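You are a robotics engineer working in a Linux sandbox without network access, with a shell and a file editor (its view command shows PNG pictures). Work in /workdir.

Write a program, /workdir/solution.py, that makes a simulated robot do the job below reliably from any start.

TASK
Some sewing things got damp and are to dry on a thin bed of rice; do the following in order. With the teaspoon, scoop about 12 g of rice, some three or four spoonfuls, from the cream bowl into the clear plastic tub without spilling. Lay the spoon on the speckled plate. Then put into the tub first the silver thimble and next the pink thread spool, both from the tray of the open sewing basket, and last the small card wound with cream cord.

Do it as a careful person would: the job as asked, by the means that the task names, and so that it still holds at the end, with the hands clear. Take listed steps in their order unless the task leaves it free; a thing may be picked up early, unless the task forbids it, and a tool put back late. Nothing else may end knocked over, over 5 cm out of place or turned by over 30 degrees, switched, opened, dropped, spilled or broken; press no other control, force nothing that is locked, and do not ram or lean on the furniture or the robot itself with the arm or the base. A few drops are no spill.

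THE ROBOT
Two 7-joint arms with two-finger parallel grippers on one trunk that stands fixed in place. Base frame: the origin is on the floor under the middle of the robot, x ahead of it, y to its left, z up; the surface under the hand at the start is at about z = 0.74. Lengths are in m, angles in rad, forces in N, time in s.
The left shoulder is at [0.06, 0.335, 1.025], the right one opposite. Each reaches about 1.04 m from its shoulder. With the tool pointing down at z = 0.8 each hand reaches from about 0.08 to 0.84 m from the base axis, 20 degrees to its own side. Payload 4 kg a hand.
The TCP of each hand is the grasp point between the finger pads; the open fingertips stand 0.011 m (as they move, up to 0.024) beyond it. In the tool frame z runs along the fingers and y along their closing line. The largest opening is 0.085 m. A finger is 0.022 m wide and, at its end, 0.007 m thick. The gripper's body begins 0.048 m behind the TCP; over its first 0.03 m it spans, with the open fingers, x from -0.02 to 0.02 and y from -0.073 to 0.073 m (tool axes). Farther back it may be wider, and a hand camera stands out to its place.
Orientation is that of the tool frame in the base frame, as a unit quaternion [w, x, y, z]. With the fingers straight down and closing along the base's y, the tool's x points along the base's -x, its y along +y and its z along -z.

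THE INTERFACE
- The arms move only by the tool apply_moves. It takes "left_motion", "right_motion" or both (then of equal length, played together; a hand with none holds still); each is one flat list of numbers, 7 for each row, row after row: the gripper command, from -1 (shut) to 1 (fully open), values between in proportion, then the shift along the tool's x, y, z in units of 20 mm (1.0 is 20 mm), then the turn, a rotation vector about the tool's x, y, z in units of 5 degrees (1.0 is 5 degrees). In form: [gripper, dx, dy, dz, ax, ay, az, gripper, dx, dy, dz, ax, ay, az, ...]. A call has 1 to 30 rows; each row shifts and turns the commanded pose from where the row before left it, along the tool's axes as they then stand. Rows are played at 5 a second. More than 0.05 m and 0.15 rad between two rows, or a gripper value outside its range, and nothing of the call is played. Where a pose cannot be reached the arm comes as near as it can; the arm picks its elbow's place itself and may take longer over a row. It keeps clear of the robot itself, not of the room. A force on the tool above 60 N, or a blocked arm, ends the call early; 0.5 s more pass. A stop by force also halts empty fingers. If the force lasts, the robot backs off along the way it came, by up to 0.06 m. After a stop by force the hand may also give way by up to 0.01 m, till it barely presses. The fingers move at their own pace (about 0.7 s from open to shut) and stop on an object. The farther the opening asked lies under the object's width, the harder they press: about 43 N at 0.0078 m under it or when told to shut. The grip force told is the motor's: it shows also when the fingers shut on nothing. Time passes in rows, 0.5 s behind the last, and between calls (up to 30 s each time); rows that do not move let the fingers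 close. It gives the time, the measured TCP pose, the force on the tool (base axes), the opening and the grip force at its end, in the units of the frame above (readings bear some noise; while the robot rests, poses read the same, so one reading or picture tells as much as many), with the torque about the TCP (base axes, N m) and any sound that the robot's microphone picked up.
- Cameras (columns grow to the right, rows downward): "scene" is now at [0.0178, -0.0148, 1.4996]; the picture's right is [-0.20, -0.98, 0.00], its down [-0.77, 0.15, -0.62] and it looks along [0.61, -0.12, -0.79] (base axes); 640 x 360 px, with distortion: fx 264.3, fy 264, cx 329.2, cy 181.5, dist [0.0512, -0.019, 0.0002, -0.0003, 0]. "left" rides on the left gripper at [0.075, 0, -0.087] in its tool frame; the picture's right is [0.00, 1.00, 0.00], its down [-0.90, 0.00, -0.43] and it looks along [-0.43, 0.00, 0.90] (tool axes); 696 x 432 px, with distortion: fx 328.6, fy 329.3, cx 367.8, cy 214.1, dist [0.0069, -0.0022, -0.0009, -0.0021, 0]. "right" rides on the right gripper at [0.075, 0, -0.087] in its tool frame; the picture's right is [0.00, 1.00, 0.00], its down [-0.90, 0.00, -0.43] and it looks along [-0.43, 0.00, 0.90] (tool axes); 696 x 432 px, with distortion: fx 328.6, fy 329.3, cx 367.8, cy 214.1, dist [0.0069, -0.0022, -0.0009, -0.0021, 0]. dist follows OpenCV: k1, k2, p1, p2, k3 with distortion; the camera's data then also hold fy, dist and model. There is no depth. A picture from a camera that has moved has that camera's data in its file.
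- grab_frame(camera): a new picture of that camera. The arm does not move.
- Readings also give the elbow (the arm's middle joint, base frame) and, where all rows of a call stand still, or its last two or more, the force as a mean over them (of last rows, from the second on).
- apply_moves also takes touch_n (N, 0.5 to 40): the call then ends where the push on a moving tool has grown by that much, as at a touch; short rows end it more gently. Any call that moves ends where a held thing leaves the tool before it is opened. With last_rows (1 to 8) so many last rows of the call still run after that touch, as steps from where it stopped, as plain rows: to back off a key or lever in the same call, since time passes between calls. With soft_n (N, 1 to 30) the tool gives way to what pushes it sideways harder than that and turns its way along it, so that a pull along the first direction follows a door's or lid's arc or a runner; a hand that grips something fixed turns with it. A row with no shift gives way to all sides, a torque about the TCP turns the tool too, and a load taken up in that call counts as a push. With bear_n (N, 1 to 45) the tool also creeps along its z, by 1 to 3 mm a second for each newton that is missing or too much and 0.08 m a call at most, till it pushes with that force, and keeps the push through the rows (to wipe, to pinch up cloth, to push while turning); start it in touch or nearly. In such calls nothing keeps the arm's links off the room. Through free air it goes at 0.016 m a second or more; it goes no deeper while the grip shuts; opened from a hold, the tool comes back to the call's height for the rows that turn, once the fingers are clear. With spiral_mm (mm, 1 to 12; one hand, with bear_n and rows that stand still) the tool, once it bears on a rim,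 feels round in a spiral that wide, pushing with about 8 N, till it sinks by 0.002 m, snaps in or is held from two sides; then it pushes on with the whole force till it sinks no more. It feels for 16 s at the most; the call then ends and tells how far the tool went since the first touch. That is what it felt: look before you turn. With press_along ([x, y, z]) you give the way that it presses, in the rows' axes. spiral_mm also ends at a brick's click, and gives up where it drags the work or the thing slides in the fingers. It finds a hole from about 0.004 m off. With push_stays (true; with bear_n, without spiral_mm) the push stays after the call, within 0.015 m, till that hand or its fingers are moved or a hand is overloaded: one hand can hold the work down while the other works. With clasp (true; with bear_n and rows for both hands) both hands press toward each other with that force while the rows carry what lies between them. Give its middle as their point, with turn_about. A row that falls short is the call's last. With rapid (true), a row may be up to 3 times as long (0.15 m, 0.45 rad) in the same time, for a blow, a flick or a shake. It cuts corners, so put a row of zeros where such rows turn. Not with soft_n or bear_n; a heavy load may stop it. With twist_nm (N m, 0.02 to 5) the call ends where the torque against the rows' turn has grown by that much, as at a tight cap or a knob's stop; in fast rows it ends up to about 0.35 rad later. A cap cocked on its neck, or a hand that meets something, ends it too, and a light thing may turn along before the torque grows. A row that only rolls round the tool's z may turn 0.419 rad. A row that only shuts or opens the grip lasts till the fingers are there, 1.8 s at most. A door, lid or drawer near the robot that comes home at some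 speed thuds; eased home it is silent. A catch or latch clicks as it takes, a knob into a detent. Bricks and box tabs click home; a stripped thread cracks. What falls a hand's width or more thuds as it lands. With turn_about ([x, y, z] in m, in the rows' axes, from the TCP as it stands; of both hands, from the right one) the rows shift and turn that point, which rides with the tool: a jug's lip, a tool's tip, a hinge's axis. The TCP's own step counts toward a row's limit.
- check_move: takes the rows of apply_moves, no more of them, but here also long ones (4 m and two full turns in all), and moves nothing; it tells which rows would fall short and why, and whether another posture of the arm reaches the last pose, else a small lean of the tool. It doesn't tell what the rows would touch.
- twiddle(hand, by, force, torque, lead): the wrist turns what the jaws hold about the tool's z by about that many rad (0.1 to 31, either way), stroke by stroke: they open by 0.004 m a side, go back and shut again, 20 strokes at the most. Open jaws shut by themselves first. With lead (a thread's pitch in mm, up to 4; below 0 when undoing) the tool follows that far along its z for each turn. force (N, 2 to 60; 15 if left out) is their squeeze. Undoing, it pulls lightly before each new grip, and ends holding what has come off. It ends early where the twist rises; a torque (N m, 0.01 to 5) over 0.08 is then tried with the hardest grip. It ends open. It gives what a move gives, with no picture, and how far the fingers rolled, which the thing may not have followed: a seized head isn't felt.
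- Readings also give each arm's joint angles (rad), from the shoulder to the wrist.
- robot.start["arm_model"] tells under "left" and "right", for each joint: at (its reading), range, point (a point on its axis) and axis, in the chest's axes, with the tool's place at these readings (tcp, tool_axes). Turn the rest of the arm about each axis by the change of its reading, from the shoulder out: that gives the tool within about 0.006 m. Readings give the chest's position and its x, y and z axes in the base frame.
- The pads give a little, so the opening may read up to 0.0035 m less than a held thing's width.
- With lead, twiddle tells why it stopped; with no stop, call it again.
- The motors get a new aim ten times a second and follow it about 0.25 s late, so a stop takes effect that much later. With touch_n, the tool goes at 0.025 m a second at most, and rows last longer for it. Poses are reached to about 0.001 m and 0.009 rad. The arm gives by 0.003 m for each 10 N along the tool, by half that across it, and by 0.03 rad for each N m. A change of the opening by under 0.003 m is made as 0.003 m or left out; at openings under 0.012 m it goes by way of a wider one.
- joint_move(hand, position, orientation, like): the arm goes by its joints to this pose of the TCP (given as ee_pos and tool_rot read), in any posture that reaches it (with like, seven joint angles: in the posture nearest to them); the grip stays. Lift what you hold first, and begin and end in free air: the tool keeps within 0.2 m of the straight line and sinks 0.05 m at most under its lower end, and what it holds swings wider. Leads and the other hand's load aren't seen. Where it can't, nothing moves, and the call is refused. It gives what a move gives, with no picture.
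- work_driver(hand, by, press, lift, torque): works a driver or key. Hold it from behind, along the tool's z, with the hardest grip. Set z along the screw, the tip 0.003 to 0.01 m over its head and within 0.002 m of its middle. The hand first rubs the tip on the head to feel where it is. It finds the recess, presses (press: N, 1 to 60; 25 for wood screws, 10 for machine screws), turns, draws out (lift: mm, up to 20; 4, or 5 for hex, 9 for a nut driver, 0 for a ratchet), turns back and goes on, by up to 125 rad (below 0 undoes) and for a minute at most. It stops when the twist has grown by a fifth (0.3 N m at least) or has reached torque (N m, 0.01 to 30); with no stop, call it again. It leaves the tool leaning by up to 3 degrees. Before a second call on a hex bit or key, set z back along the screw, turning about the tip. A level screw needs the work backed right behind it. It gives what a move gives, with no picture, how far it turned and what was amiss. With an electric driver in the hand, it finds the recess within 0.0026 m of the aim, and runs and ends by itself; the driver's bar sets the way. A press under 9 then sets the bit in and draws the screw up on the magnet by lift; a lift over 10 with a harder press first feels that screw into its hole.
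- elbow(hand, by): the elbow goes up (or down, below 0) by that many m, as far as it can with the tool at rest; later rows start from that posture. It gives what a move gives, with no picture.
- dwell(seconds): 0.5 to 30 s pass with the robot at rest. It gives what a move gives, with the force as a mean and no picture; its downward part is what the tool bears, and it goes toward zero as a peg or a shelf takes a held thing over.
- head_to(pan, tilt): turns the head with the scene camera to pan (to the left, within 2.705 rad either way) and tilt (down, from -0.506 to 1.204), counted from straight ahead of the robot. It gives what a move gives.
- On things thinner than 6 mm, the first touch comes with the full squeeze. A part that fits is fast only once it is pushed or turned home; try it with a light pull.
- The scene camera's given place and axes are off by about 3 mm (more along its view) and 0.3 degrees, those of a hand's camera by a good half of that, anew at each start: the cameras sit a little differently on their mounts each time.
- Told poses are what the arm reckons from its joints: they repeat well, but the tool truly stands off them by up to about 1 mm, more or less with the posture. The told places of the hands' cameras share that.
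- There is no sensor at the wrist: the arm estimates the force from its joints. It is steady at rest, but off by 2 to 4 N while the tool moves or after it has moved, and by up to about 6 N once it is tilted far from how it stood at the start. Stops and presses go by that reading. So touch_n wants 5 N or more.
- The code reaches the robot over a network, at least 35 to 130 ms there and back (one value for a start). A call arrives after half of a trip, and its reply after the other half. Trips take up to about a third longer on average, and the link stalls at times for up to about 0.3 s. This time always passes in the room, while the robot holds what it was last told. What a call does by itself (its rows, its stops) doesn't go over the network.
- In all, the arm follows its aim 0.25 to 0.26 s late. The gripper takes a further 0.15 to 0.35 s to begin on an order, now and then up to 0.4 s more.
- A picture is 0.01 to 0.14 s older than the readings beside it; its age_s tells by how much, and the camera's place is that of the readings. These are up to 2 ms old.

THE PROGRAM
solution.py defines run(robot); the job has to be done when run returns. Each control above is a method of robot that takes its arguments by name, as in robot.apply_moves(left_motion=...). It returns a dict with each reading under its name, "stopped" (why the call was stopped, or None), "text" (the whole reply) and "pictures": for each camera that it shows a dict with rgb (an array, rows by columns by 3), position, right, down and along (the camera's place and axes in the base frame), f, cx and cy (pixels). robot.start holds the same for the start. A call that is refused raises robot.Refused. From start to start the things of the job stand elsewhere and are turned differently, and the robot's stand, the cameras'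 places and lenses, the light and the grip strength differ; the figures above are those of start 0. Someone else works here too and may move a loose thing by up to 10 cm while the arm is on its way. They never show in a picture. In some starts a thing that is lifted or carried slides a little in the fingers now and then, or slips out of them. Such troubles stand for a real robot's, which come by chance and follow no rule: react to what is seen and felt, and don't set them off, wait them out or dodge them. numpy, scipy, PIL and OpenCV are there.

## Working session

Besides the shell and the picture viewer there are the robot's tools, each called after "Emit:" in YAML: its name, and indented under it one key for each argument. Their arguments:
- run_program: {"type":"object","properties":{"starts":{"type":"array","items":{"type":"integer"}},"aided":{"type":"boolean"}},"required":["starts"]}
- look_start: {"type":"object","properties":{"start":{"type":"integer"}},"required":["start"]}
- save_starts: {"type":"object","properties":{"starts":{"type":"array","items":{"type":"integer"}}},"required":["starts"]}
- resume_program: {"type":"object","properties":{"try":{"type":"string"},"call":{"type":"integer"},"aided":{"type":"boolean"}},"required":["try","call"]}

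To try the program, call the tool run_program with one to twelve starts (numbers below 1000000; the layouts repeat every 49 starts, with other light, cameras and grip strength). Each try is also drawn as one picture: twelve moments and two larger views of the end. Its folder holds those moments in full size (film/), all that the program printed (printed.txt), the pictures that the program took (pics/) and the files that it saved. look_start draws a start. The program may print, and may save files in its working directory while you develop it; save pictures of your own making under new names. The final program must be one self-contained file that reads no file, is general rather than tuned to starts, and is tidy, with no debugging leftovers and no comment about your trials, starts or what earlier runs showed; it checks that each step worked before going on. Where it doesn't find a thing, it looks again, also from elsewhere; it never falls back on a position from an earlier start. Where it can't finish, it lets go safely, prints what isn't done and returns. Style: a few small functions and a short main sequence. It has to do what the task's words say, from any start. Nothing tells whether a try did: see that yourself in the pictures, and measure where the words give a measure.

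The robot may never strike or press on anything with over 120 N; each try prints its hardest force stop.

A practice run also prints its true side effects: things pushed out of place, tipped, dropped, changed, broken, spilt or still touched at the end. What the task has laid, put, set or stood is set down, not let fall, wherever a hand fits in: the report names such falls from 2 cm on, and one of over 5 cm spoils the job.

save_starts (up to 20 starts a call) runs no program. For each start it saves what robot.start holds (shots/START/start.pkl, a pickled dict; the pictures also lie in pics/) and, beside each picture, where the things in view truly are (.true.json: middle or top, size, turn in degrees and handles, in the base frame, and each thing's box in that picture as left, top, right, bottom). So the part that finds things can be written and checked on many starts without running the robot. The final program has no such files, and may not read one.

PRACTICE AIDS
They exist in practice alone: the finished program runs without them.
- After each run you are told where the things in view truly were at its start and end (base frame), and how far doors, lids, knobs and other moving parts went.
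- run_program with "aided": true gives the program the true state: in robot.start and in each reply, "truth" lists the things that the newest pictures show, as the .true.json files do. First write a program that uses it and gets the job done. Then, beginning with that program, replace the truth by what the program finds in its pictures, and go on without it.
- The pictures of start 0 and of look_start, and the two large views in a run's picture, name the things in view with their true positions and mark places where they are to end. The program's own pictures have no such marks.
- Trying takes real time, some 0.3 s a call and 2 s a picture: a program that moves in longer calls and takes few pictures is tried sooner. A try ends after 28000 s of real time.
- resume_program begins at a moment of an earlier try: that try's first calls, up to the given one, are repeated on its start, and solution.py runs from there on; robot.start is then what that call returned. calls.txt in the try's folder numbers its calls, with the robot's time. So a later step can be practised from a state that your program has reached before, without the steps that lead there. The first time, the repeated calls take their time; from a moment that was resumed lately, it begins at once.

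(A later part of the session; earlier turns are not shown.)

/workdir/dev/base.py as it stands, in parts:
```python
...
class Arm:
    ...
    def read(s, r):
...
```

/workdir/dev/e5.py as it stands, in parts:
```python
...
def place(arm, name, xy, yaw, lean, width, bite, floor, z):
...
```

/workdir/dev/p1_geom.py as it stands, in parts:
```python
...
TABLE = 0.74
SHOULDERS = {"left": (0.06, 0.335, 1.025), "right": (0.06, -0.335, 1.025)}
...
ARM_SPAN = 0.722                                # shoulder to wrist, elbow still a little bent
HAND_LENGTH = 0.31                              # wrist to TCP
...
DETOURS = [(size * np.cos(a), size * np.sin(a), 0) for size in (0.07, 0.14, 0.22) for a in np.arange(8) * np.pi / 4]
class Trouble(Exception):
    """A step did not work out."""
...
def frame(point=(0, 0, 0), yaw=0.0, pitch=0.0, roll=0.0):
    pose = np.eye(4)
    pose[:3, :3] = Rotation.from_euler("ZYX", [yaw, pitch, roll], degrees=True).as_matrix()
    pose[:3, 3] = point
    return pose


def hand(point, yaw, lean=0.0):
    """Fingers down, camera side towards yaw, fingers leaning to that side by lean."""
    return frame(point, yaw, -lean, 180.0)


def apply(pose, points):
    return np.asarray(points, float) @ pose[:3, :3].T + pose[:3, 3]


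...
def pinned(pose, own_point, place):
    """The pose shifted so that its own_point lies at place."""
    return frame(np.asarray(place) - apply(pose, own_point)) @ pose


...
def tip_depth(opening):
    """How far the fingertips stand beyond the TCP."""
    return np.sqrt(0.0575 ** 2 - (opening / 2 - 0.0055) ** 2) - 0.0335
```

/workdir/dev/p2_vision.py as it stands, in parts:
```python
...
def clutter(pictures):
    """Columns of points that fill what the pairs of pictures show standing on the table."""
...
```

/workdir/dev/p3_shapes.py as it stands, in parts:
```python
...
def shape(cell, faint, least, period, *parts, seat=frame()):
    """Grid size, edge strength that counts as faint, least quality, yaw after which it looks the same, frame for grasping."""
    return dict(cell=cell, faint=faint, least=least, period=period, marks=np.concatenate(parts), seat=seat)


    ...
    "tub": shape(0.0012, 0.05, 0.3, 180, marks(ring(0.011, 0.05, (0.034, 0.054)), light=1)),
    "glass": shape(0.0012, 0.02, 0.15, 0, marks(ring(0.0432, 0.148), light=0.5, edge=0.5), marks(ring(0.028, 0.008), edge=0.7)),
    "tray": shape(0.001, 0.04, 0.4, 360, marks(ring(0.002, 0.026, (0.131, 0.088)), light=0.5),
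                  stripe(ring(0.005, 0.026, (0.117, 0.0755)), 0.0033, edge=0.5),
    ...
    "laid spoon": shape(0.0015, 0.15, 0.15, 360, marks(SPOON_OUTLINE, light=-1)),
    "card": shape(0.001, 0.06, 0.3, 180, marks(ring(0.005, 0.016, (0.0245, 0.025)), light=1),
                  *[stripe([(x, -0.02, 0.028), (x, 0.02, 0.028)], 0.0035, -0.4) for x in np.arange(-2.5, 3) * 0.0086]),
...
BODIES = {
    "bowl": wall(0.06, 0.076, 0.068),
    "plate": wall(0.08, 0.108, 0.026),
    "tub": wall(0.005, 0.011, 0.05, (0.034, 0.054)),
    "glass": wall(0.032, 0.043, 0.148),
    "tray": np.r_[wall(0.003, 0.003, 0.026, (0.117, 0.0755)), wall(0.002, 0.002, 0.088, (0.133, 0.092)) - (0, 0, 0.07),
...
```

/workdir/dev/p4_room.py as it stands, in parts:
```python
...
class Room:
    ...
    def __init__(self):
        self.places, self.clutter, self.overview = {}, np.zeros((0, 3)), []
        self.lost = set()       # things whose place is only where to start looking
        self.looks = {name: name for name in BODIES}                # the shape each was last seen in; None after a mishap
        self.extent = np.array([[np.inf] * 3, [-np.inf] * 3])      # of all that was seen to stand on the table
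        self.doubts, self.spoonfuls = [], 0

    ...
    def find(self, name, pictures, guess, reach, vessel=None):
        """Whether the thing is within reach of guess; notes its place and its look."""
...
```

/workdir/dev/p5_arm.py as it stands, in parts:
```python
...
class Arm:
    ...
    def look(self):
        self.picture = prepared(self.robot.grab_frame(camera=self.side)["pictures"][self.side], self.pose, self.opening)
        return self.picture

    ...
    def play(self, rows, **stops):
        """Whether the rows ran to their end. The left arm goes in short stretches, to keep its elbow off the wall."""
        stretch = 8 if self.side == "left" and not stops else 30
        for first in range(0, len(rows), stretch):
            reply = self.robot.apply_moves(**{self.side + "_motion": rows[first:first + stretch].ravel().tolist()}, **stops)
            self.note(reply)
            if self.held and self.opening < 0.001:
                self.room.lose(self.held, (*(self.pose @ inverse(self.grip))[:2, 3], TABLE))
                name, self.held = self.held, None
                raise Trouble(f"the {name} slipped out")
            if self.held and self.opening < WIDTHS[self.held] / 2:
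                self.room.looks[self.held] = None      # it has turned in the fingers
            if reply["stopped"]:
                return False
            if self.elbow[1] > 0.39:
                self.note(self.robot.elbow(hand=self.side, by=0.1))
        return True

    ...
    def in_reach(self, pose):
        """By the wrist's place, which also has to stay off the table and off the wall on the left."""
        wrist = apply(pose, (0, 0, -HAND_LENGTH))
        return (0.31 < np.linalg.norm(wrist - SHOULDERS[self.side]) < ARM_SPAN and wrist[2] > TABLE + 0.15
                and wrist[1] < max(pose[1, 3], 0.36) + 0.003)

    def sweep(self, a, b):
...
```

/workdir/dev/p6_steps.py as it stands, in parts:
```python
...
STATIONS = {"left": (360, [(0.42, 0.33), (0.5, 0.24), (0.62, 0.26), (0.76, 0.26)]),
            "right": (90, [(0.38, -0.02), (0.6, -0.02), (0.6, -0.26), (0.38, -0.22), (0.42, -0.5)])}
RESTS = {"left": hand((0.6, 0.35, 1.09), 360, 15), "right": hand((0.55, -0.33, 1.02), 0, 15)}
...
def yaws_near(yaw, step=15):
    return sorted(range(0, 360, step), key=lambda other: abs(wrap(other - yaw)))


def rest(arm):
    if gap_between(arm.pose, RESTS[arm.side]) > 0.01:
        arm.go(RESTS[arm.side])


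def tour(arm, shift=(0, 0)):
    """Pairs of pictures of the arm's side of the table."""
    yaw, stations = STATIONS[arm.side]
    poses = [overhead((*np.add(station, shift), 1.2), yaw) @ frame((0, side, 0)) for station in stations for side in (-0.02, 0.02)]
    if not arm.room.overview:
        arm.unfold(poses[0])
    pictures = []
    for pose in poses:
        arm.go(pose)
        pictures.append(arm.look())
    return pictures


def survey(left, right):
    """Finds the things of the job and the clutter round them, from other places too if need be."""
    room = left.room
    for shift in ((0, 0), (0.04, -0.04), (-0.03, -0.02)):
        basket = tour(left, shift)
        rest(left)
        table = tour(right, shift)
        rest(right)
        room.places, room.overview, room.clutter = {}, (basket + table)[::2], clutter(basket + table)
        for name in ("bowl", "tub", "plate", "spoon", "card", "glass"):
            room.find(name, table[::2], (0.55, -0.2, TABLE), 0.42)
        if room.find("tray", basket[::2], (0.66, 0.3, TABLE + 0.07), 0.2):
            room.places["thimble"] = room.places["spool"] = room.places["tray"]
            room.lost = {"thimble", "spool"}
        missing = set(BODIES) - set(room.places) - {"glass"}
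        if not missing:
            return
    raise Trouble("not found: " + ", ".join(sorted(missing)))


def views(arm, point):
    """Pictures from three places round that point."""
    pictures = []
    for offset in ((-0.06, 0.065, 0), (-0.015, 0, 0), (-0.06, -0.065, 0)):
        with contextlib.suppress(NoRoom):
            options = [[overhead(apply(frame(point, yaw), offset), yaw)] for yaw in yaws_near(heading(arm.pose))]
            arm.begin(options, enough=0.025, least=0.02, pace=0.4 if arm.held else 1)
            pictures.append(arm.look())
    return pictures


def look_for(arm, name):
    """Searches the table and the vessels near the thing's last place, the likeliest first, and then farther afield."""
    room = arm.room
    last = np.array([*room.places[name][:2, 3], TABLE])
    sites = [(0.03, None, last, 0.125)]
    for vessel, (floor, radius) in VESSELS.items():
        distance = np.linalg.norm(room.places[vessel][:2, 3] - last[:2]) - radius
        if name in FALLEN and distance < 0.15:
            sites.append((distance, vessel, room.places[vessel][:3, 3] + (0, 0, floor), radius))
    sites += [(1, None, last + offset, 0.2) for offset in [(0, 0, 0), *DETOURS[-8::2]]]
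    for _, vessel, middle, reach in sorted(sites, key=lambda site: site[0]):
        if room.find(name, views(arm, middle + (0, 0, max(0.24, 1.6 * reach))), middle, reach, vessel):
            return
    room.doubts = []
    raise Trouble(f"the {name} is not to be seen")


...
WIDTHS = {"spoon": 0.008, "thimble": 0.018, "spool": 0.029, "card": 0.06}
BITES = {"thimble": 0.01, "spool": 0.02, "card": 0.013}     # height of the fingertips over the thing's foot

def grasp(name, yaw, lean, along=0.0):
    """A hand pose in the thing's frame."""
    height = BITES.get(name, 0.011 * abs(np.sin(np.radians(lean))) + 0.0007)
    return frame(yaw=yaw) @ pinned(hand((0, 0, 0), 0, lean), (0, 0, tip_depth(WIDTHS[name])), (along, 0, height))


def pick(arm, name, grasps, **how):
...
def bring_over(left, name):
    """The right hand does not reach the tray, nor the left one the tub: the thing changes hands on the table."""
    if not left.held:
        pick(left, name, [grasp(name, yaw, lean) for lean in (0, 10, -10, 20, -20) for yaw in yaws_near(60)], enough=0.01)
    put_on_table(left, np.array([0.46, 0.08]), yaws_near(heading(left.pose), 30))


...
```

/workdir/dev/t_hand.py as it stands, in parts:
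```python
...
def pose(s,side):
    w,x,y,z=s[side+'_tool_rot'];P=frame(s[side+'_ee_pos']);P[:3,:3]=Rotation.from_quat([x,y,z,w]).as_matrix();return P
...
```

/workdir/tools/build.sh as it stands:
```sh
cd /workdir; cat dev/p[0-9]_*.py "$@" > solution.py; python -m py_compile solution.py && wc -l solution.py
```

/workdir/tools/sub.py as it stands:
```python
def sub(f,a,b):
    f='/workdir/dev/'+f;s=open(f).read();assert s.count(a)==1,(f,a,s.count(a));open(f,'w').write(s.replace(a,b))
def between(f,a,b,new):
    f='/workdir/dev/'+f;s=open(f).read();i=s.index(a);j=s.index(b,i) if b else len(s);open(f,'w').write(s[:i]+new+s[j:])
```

View /workdir/view/s.png

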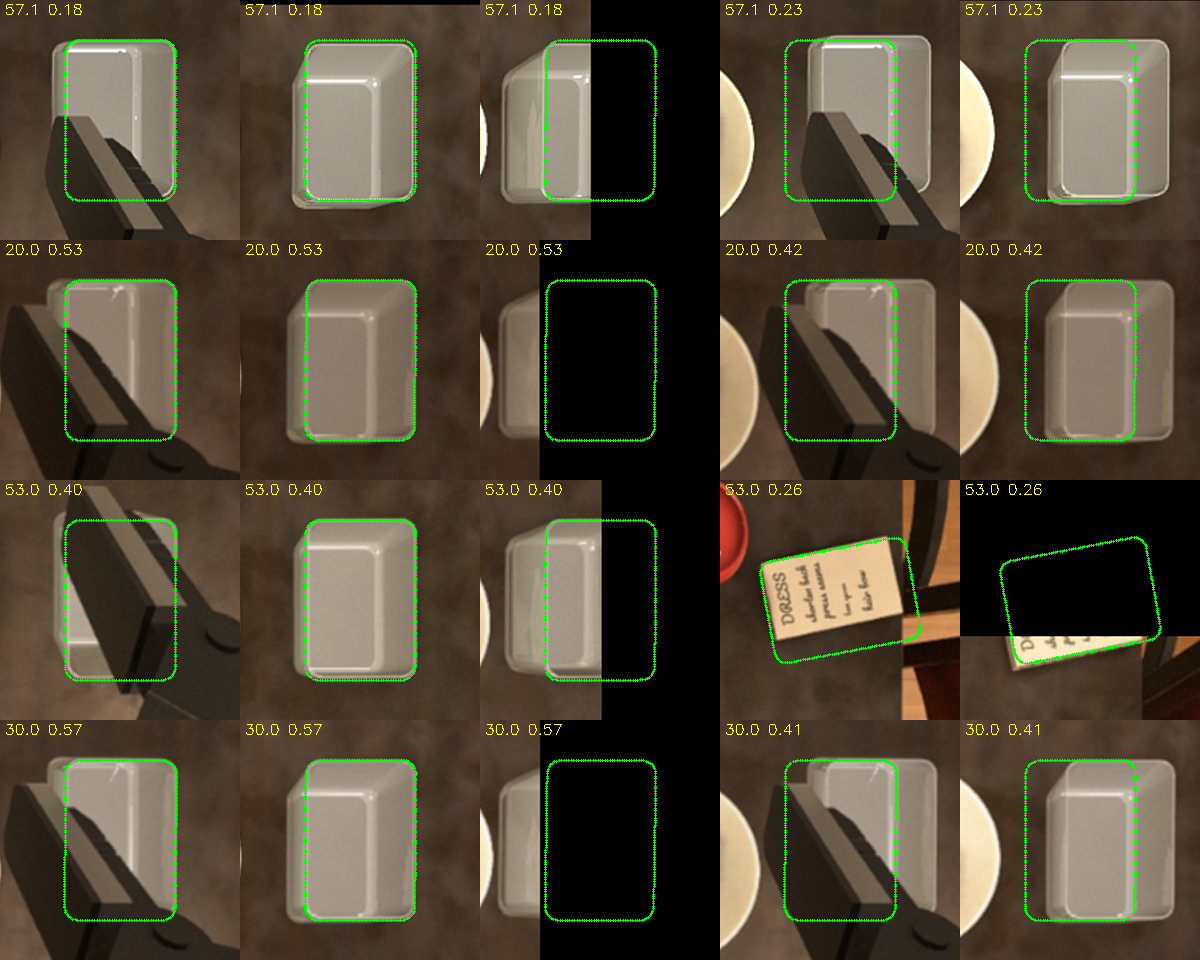

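```bash
cd /workdir && python - <<'E'
exec(open('/workdir/tools/sub.py').read())
sub('p3_shapes.py','"glass": shape(0.0012, 0.02, 0.15, 0,','"glass": shape(0.0012, 0.02, 0.11, 0,')
sub('p3_shapes.py','"tray": shape(0.001, 0.04, 0.4, 360,','"tray": shape(0.001, 0.04, 0.29, 360,')
sub('p3_shapes.py','"card": shape(0.001, 0.06, 0.3, 180,','"card": shape(0.001, 0.06, 0.2, 180,')
sub('p5_arm.py','''            if self.held and self.opening < 0.001:''','''            if self.held and (self.opening < 0.001 or "left the tool" in reply["text"]):''')
sub('p5_arm.py','''        """By the wrist's place, which also has to stay off the table and off the wall on the left."""
        wrist = apply(pose, (0, 0, -HAND_LENGTH))
        return (0.31 < np.linalg.norm(wrist - SHOULDERS[self.side]) < ARM_SPAN and wrist[2] > TABLE + 0.15
                and wrist[1] < max(pose[1, 3], 0.36) + 0.003)
''','''        """By the wrist's place. Hand and wrist also have to stay off the table and off the wall behind the basket."""
        wrist, leftmost = apply(pose, (0, 0, -HAND_LENGTH)), self.room.places.get("tray", frame((0, 0.3, 0)))[1, 3] + 0.09
        return (0.31 < np.linalg.norm(wrist - SHOULDERS[self.side]) < ARM_SPAN and wrist[2] > TABLE + 0.15
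                and pose[1, 3] < leftmost and wrist[1] < max(pose[1, 3], 0.36) + 0.003)
''')
sub('p6_steps.py','(0.6, -0.02), (0.6, -0.26), (0.38, -0.22)','(0.6, -0.02), (0.68, -0.16), (0.6, -0.28), (0.38, -0.22)')
between('p6_steps.py','def survey(left, right):','def views(','''def survey(left, right):
    """Finds the things of the job and the clutter round them, from other places too if need be."""
    room = left.room
    for shift in ((0, 0), (-0.03, -0.04), (-0.06, 0.01)):
        basket, table = tour(left, shift), tour(right, shift)
        if not room.overview:
            room.overview, room.clutter = (basket + table)[::2], clutter(basket + table)
        for name in ("bowl", "tub", "plate", "spoon", "card", "glass"):
            if name not in room.places:
                room.find(name, table[::2], (0.55, -0.2, TABLE), 0.42)
        if "tray" not in room.places and room.find("tray", basket[::2], (0.66, 0.3, TABLE + 0.07), 0.2):
            room.places["thimble"] = room.places["spool"] = room.places["tray"]
            room.lost = {"thimble", "spool"}
        if set(room.places) == set(BODIES):
            return
    raise Trouble("not found: " + ", ".join(sorted(set(BODIES) - set(room.places))))


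''')
sub('p6_steps.py','''        pictures.append(arm.look())
    return pictures


def survey''','''        pictures.append(arm.look())
    rest(arm)
    return pictures


def survey''')
sub('p6_steps.py','''    sites += [(1, None, last + offset, 0.2) for offset in [(0, 0, 0), *DETOURS[-8::2]]]''',
'''    sites += [(1, None, np.clip(last + offset, room.extent[0], room.extent[1]), 0.2) for offset in [(0, 0, 0), *DETOURS[-8::2]]]''')
sub('p4_room.py','''        self.extent = np.array([[np.inf] * 3, [-np.inf] * 3])      # of all that was seen to stand on the table''',
'''        self.extent = np.array([(1, 1, TABLE), (0, -1, TABLE)])     # of all that was seen to stand on the table''')
sub('p6_steps.py','''def grasp(name, yaw, lean, along=0.0):
    """A hand pose in the thing's frame."""
    height = BITES.get(name, 0.011 * abs(np.sin(np.radians(lean))) + 0.0007)
    return frame(yaw=yaw) @ pinned(hand((0, 0, 0), 0, lean), (0, 0, tip_depth(WIDTHS[name])), (along, 0, height))
''','''def grasp(name, yaw, lean, along=0.0, roll=0.0):
    """A hand pose in the thing's frame."""
    height = BITES.get(name, 0.011 * abs(np.sin(np.radians(lean))) + 0.0007)
    return frame(yaw=yaw) @ pinned(frame(roll=roll) @ hand((0, 0, 0), 0, lean), (0, 0, tip_depth(WIDTHS[name])), (along, 0, height))
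''')
sub('p6_steps.py','''        pick(left, name, [grasp(name, yaw, lean) for lean in (0, 10, -10, 20, -20) for yaw in yaws_near(60)], enough=0.01)
''','''        leans = itertools.product((0, 10, -10, 20, -20), repeat=2)
        pick(left, name, [grasp(name, yaw, lean, 0, roll) for roll, lean in leans for yaw in yaws_near(60)], enough=0.006, least=0.001)
''')
E
sed -n '/def settle/,/self.clutter = points/p' dev/p4_room.py | head -8; grep -n "extent" dev/p*.py; grep -h "l (" runs/033*/log.txt | awk '{print $4}' | sort -n | tail -12 | tr '\n' ' '
```

```text
    def settle(self, name, pose):
        """Notes the thing's place; what stands there is no clutter."""
        self.places[name] = pose
        self.lost.discard(name)
        body, points = apply(pose, BODIES[name])[:, :2], self.clutter
        self.extent[:, :2] = np.minimum(self.extent[0, :2], body.min(0)), np.maximum(self.extent[1, :2], body.max(0))
        if name == "tray":
            own = KDTree(body).query(points[:, :2])[0] < 0.015
dev/p4_room.py:74:        self.extent = np.array([(1, 1, TABLE), (0, -1, TABLE)])     # of all that was seen to stand on the table
dev/p4_room.py:82:        self.extent[:, :2] = np.minimum(self.extent[0, :2], body.min(0)), np.maximum(self.extent[1, :2], body.max(0))
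dev/p4_room.py:134:        bare = (seen > 0.5) & (busy <= seen / 2) & ((points > self.extent[0]) & (points < self.extent[1]))[..., :2].all(2)
dev/p6_steps.py:76:    sites += [(1, None, np.clip(last + offset, room.extent[0], room.extent[1]), 0.2) for offset in [(0, 0, 0), *DETOURS[-8::2]]]
419 420 420 420 420 420 420 420 421 424 471 472 
```

```bash
cd /workdir && sh tools/build.sh dev/hook.py; awk '$1>100 && $1<290' runs/033_start54/log.txt | grep -v "^ *[0-9.]*    [lr] " | cut -c1-120
```

```text
1091 solution.py
 103.5 >> pour tub
 107.0 INHAND 20 spoon off (2 -0 -1) tilt 3 vs 0
 107.0 CONFIRM tub True 0.54 (-4 0) 0
 117.5 INHAND 21 spoon off (-2 -0 -2) tilt 28 vs 25
 117.5 CONFIRM tub True 0.93 (0 4) 0
 117.5 << rice mm2 1567 g 4.9
 117.5 << spoon_slide (-2 -1 -11) 0.0112
 117.5 >> scoop
 122.8 INHAND 22 spoon off (-4 1 -4) tilt 6 vs 0
 122.8 CONFIRM bowl True 0.94 (-0 0)
 137.7 >> pour tub
 142.2 INHAND 23 spoon off (-4 1 -3) tilt 5 vs 0
 142.2 CONFIRM tub True 0.68 (0 -1) 0
 152.7 INHAND 24 spoon off (-9 1 -6) tilt 25 vs 25
 152.7 CONFIRM tub True 0.95 (2 -1) 0
 152.7 << rice mm2 3099 g 9.8
 152.7 << spoon_slide (-9 1 -20) 0.022
 152.7 >> put_on_table
 164.6 >> pick spoon
 165.8 >> look_for spoon
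 167.7 MOVED teaspoon (873 -205 857) -> (682 -425 747) yaw -29.0 tilt 0
 171.2 << spoon_slide (-1 -1 -9) 0.0091
 171.2 FIND spoon True 0.21 upturned spoon (-1 -2 6) y-26/-29.0 tilt 0 cpu 8
 180.9 CONFIRM spoon True 0.40 upturned spoon (-0 -1 6) y-29/-29.0 tilt 0
 187.0 >> turn_over
 208.9 PRINT Trouble: the spoon did not change hands.
 212.9 INHAND 29 spoon off (2 -0 1) tilt 25 vs 25
 212.9 CONFIRM tub True 0.94 (1 4) 0
 212.9 << rice mm2 3201 g 10.1
 212.9 << spoon_slide (-1 -2 -3) 0.0037
 212.9 >> put_on_table
 232.0 >> pick spoon
 233.4 >> look_for spoon
 235.4 MOVED teaspoon (875 -168 861) -> (690 -431 747) yaw -30.0 tilt 0
 239.0 FIND spoon True 0.23 (-3 2) 1 cpu 7
 247.7 CONFIRM spoon True 0.40 (-2 1) -0
 254.0 >> scoop
 258.6 INHAND 34 spoon off (2 0 -1) tilt 0 vs 0
 258.6 CONFIRM bowl True 0.94 (-0 0)
 275.9 >> pour tub
 280.5 INHAND 35 spoon off (-1 0 -4) tilt 7 vs 0
 280.5 CONFIRM tub True 0.73 (0 -1) 0
```

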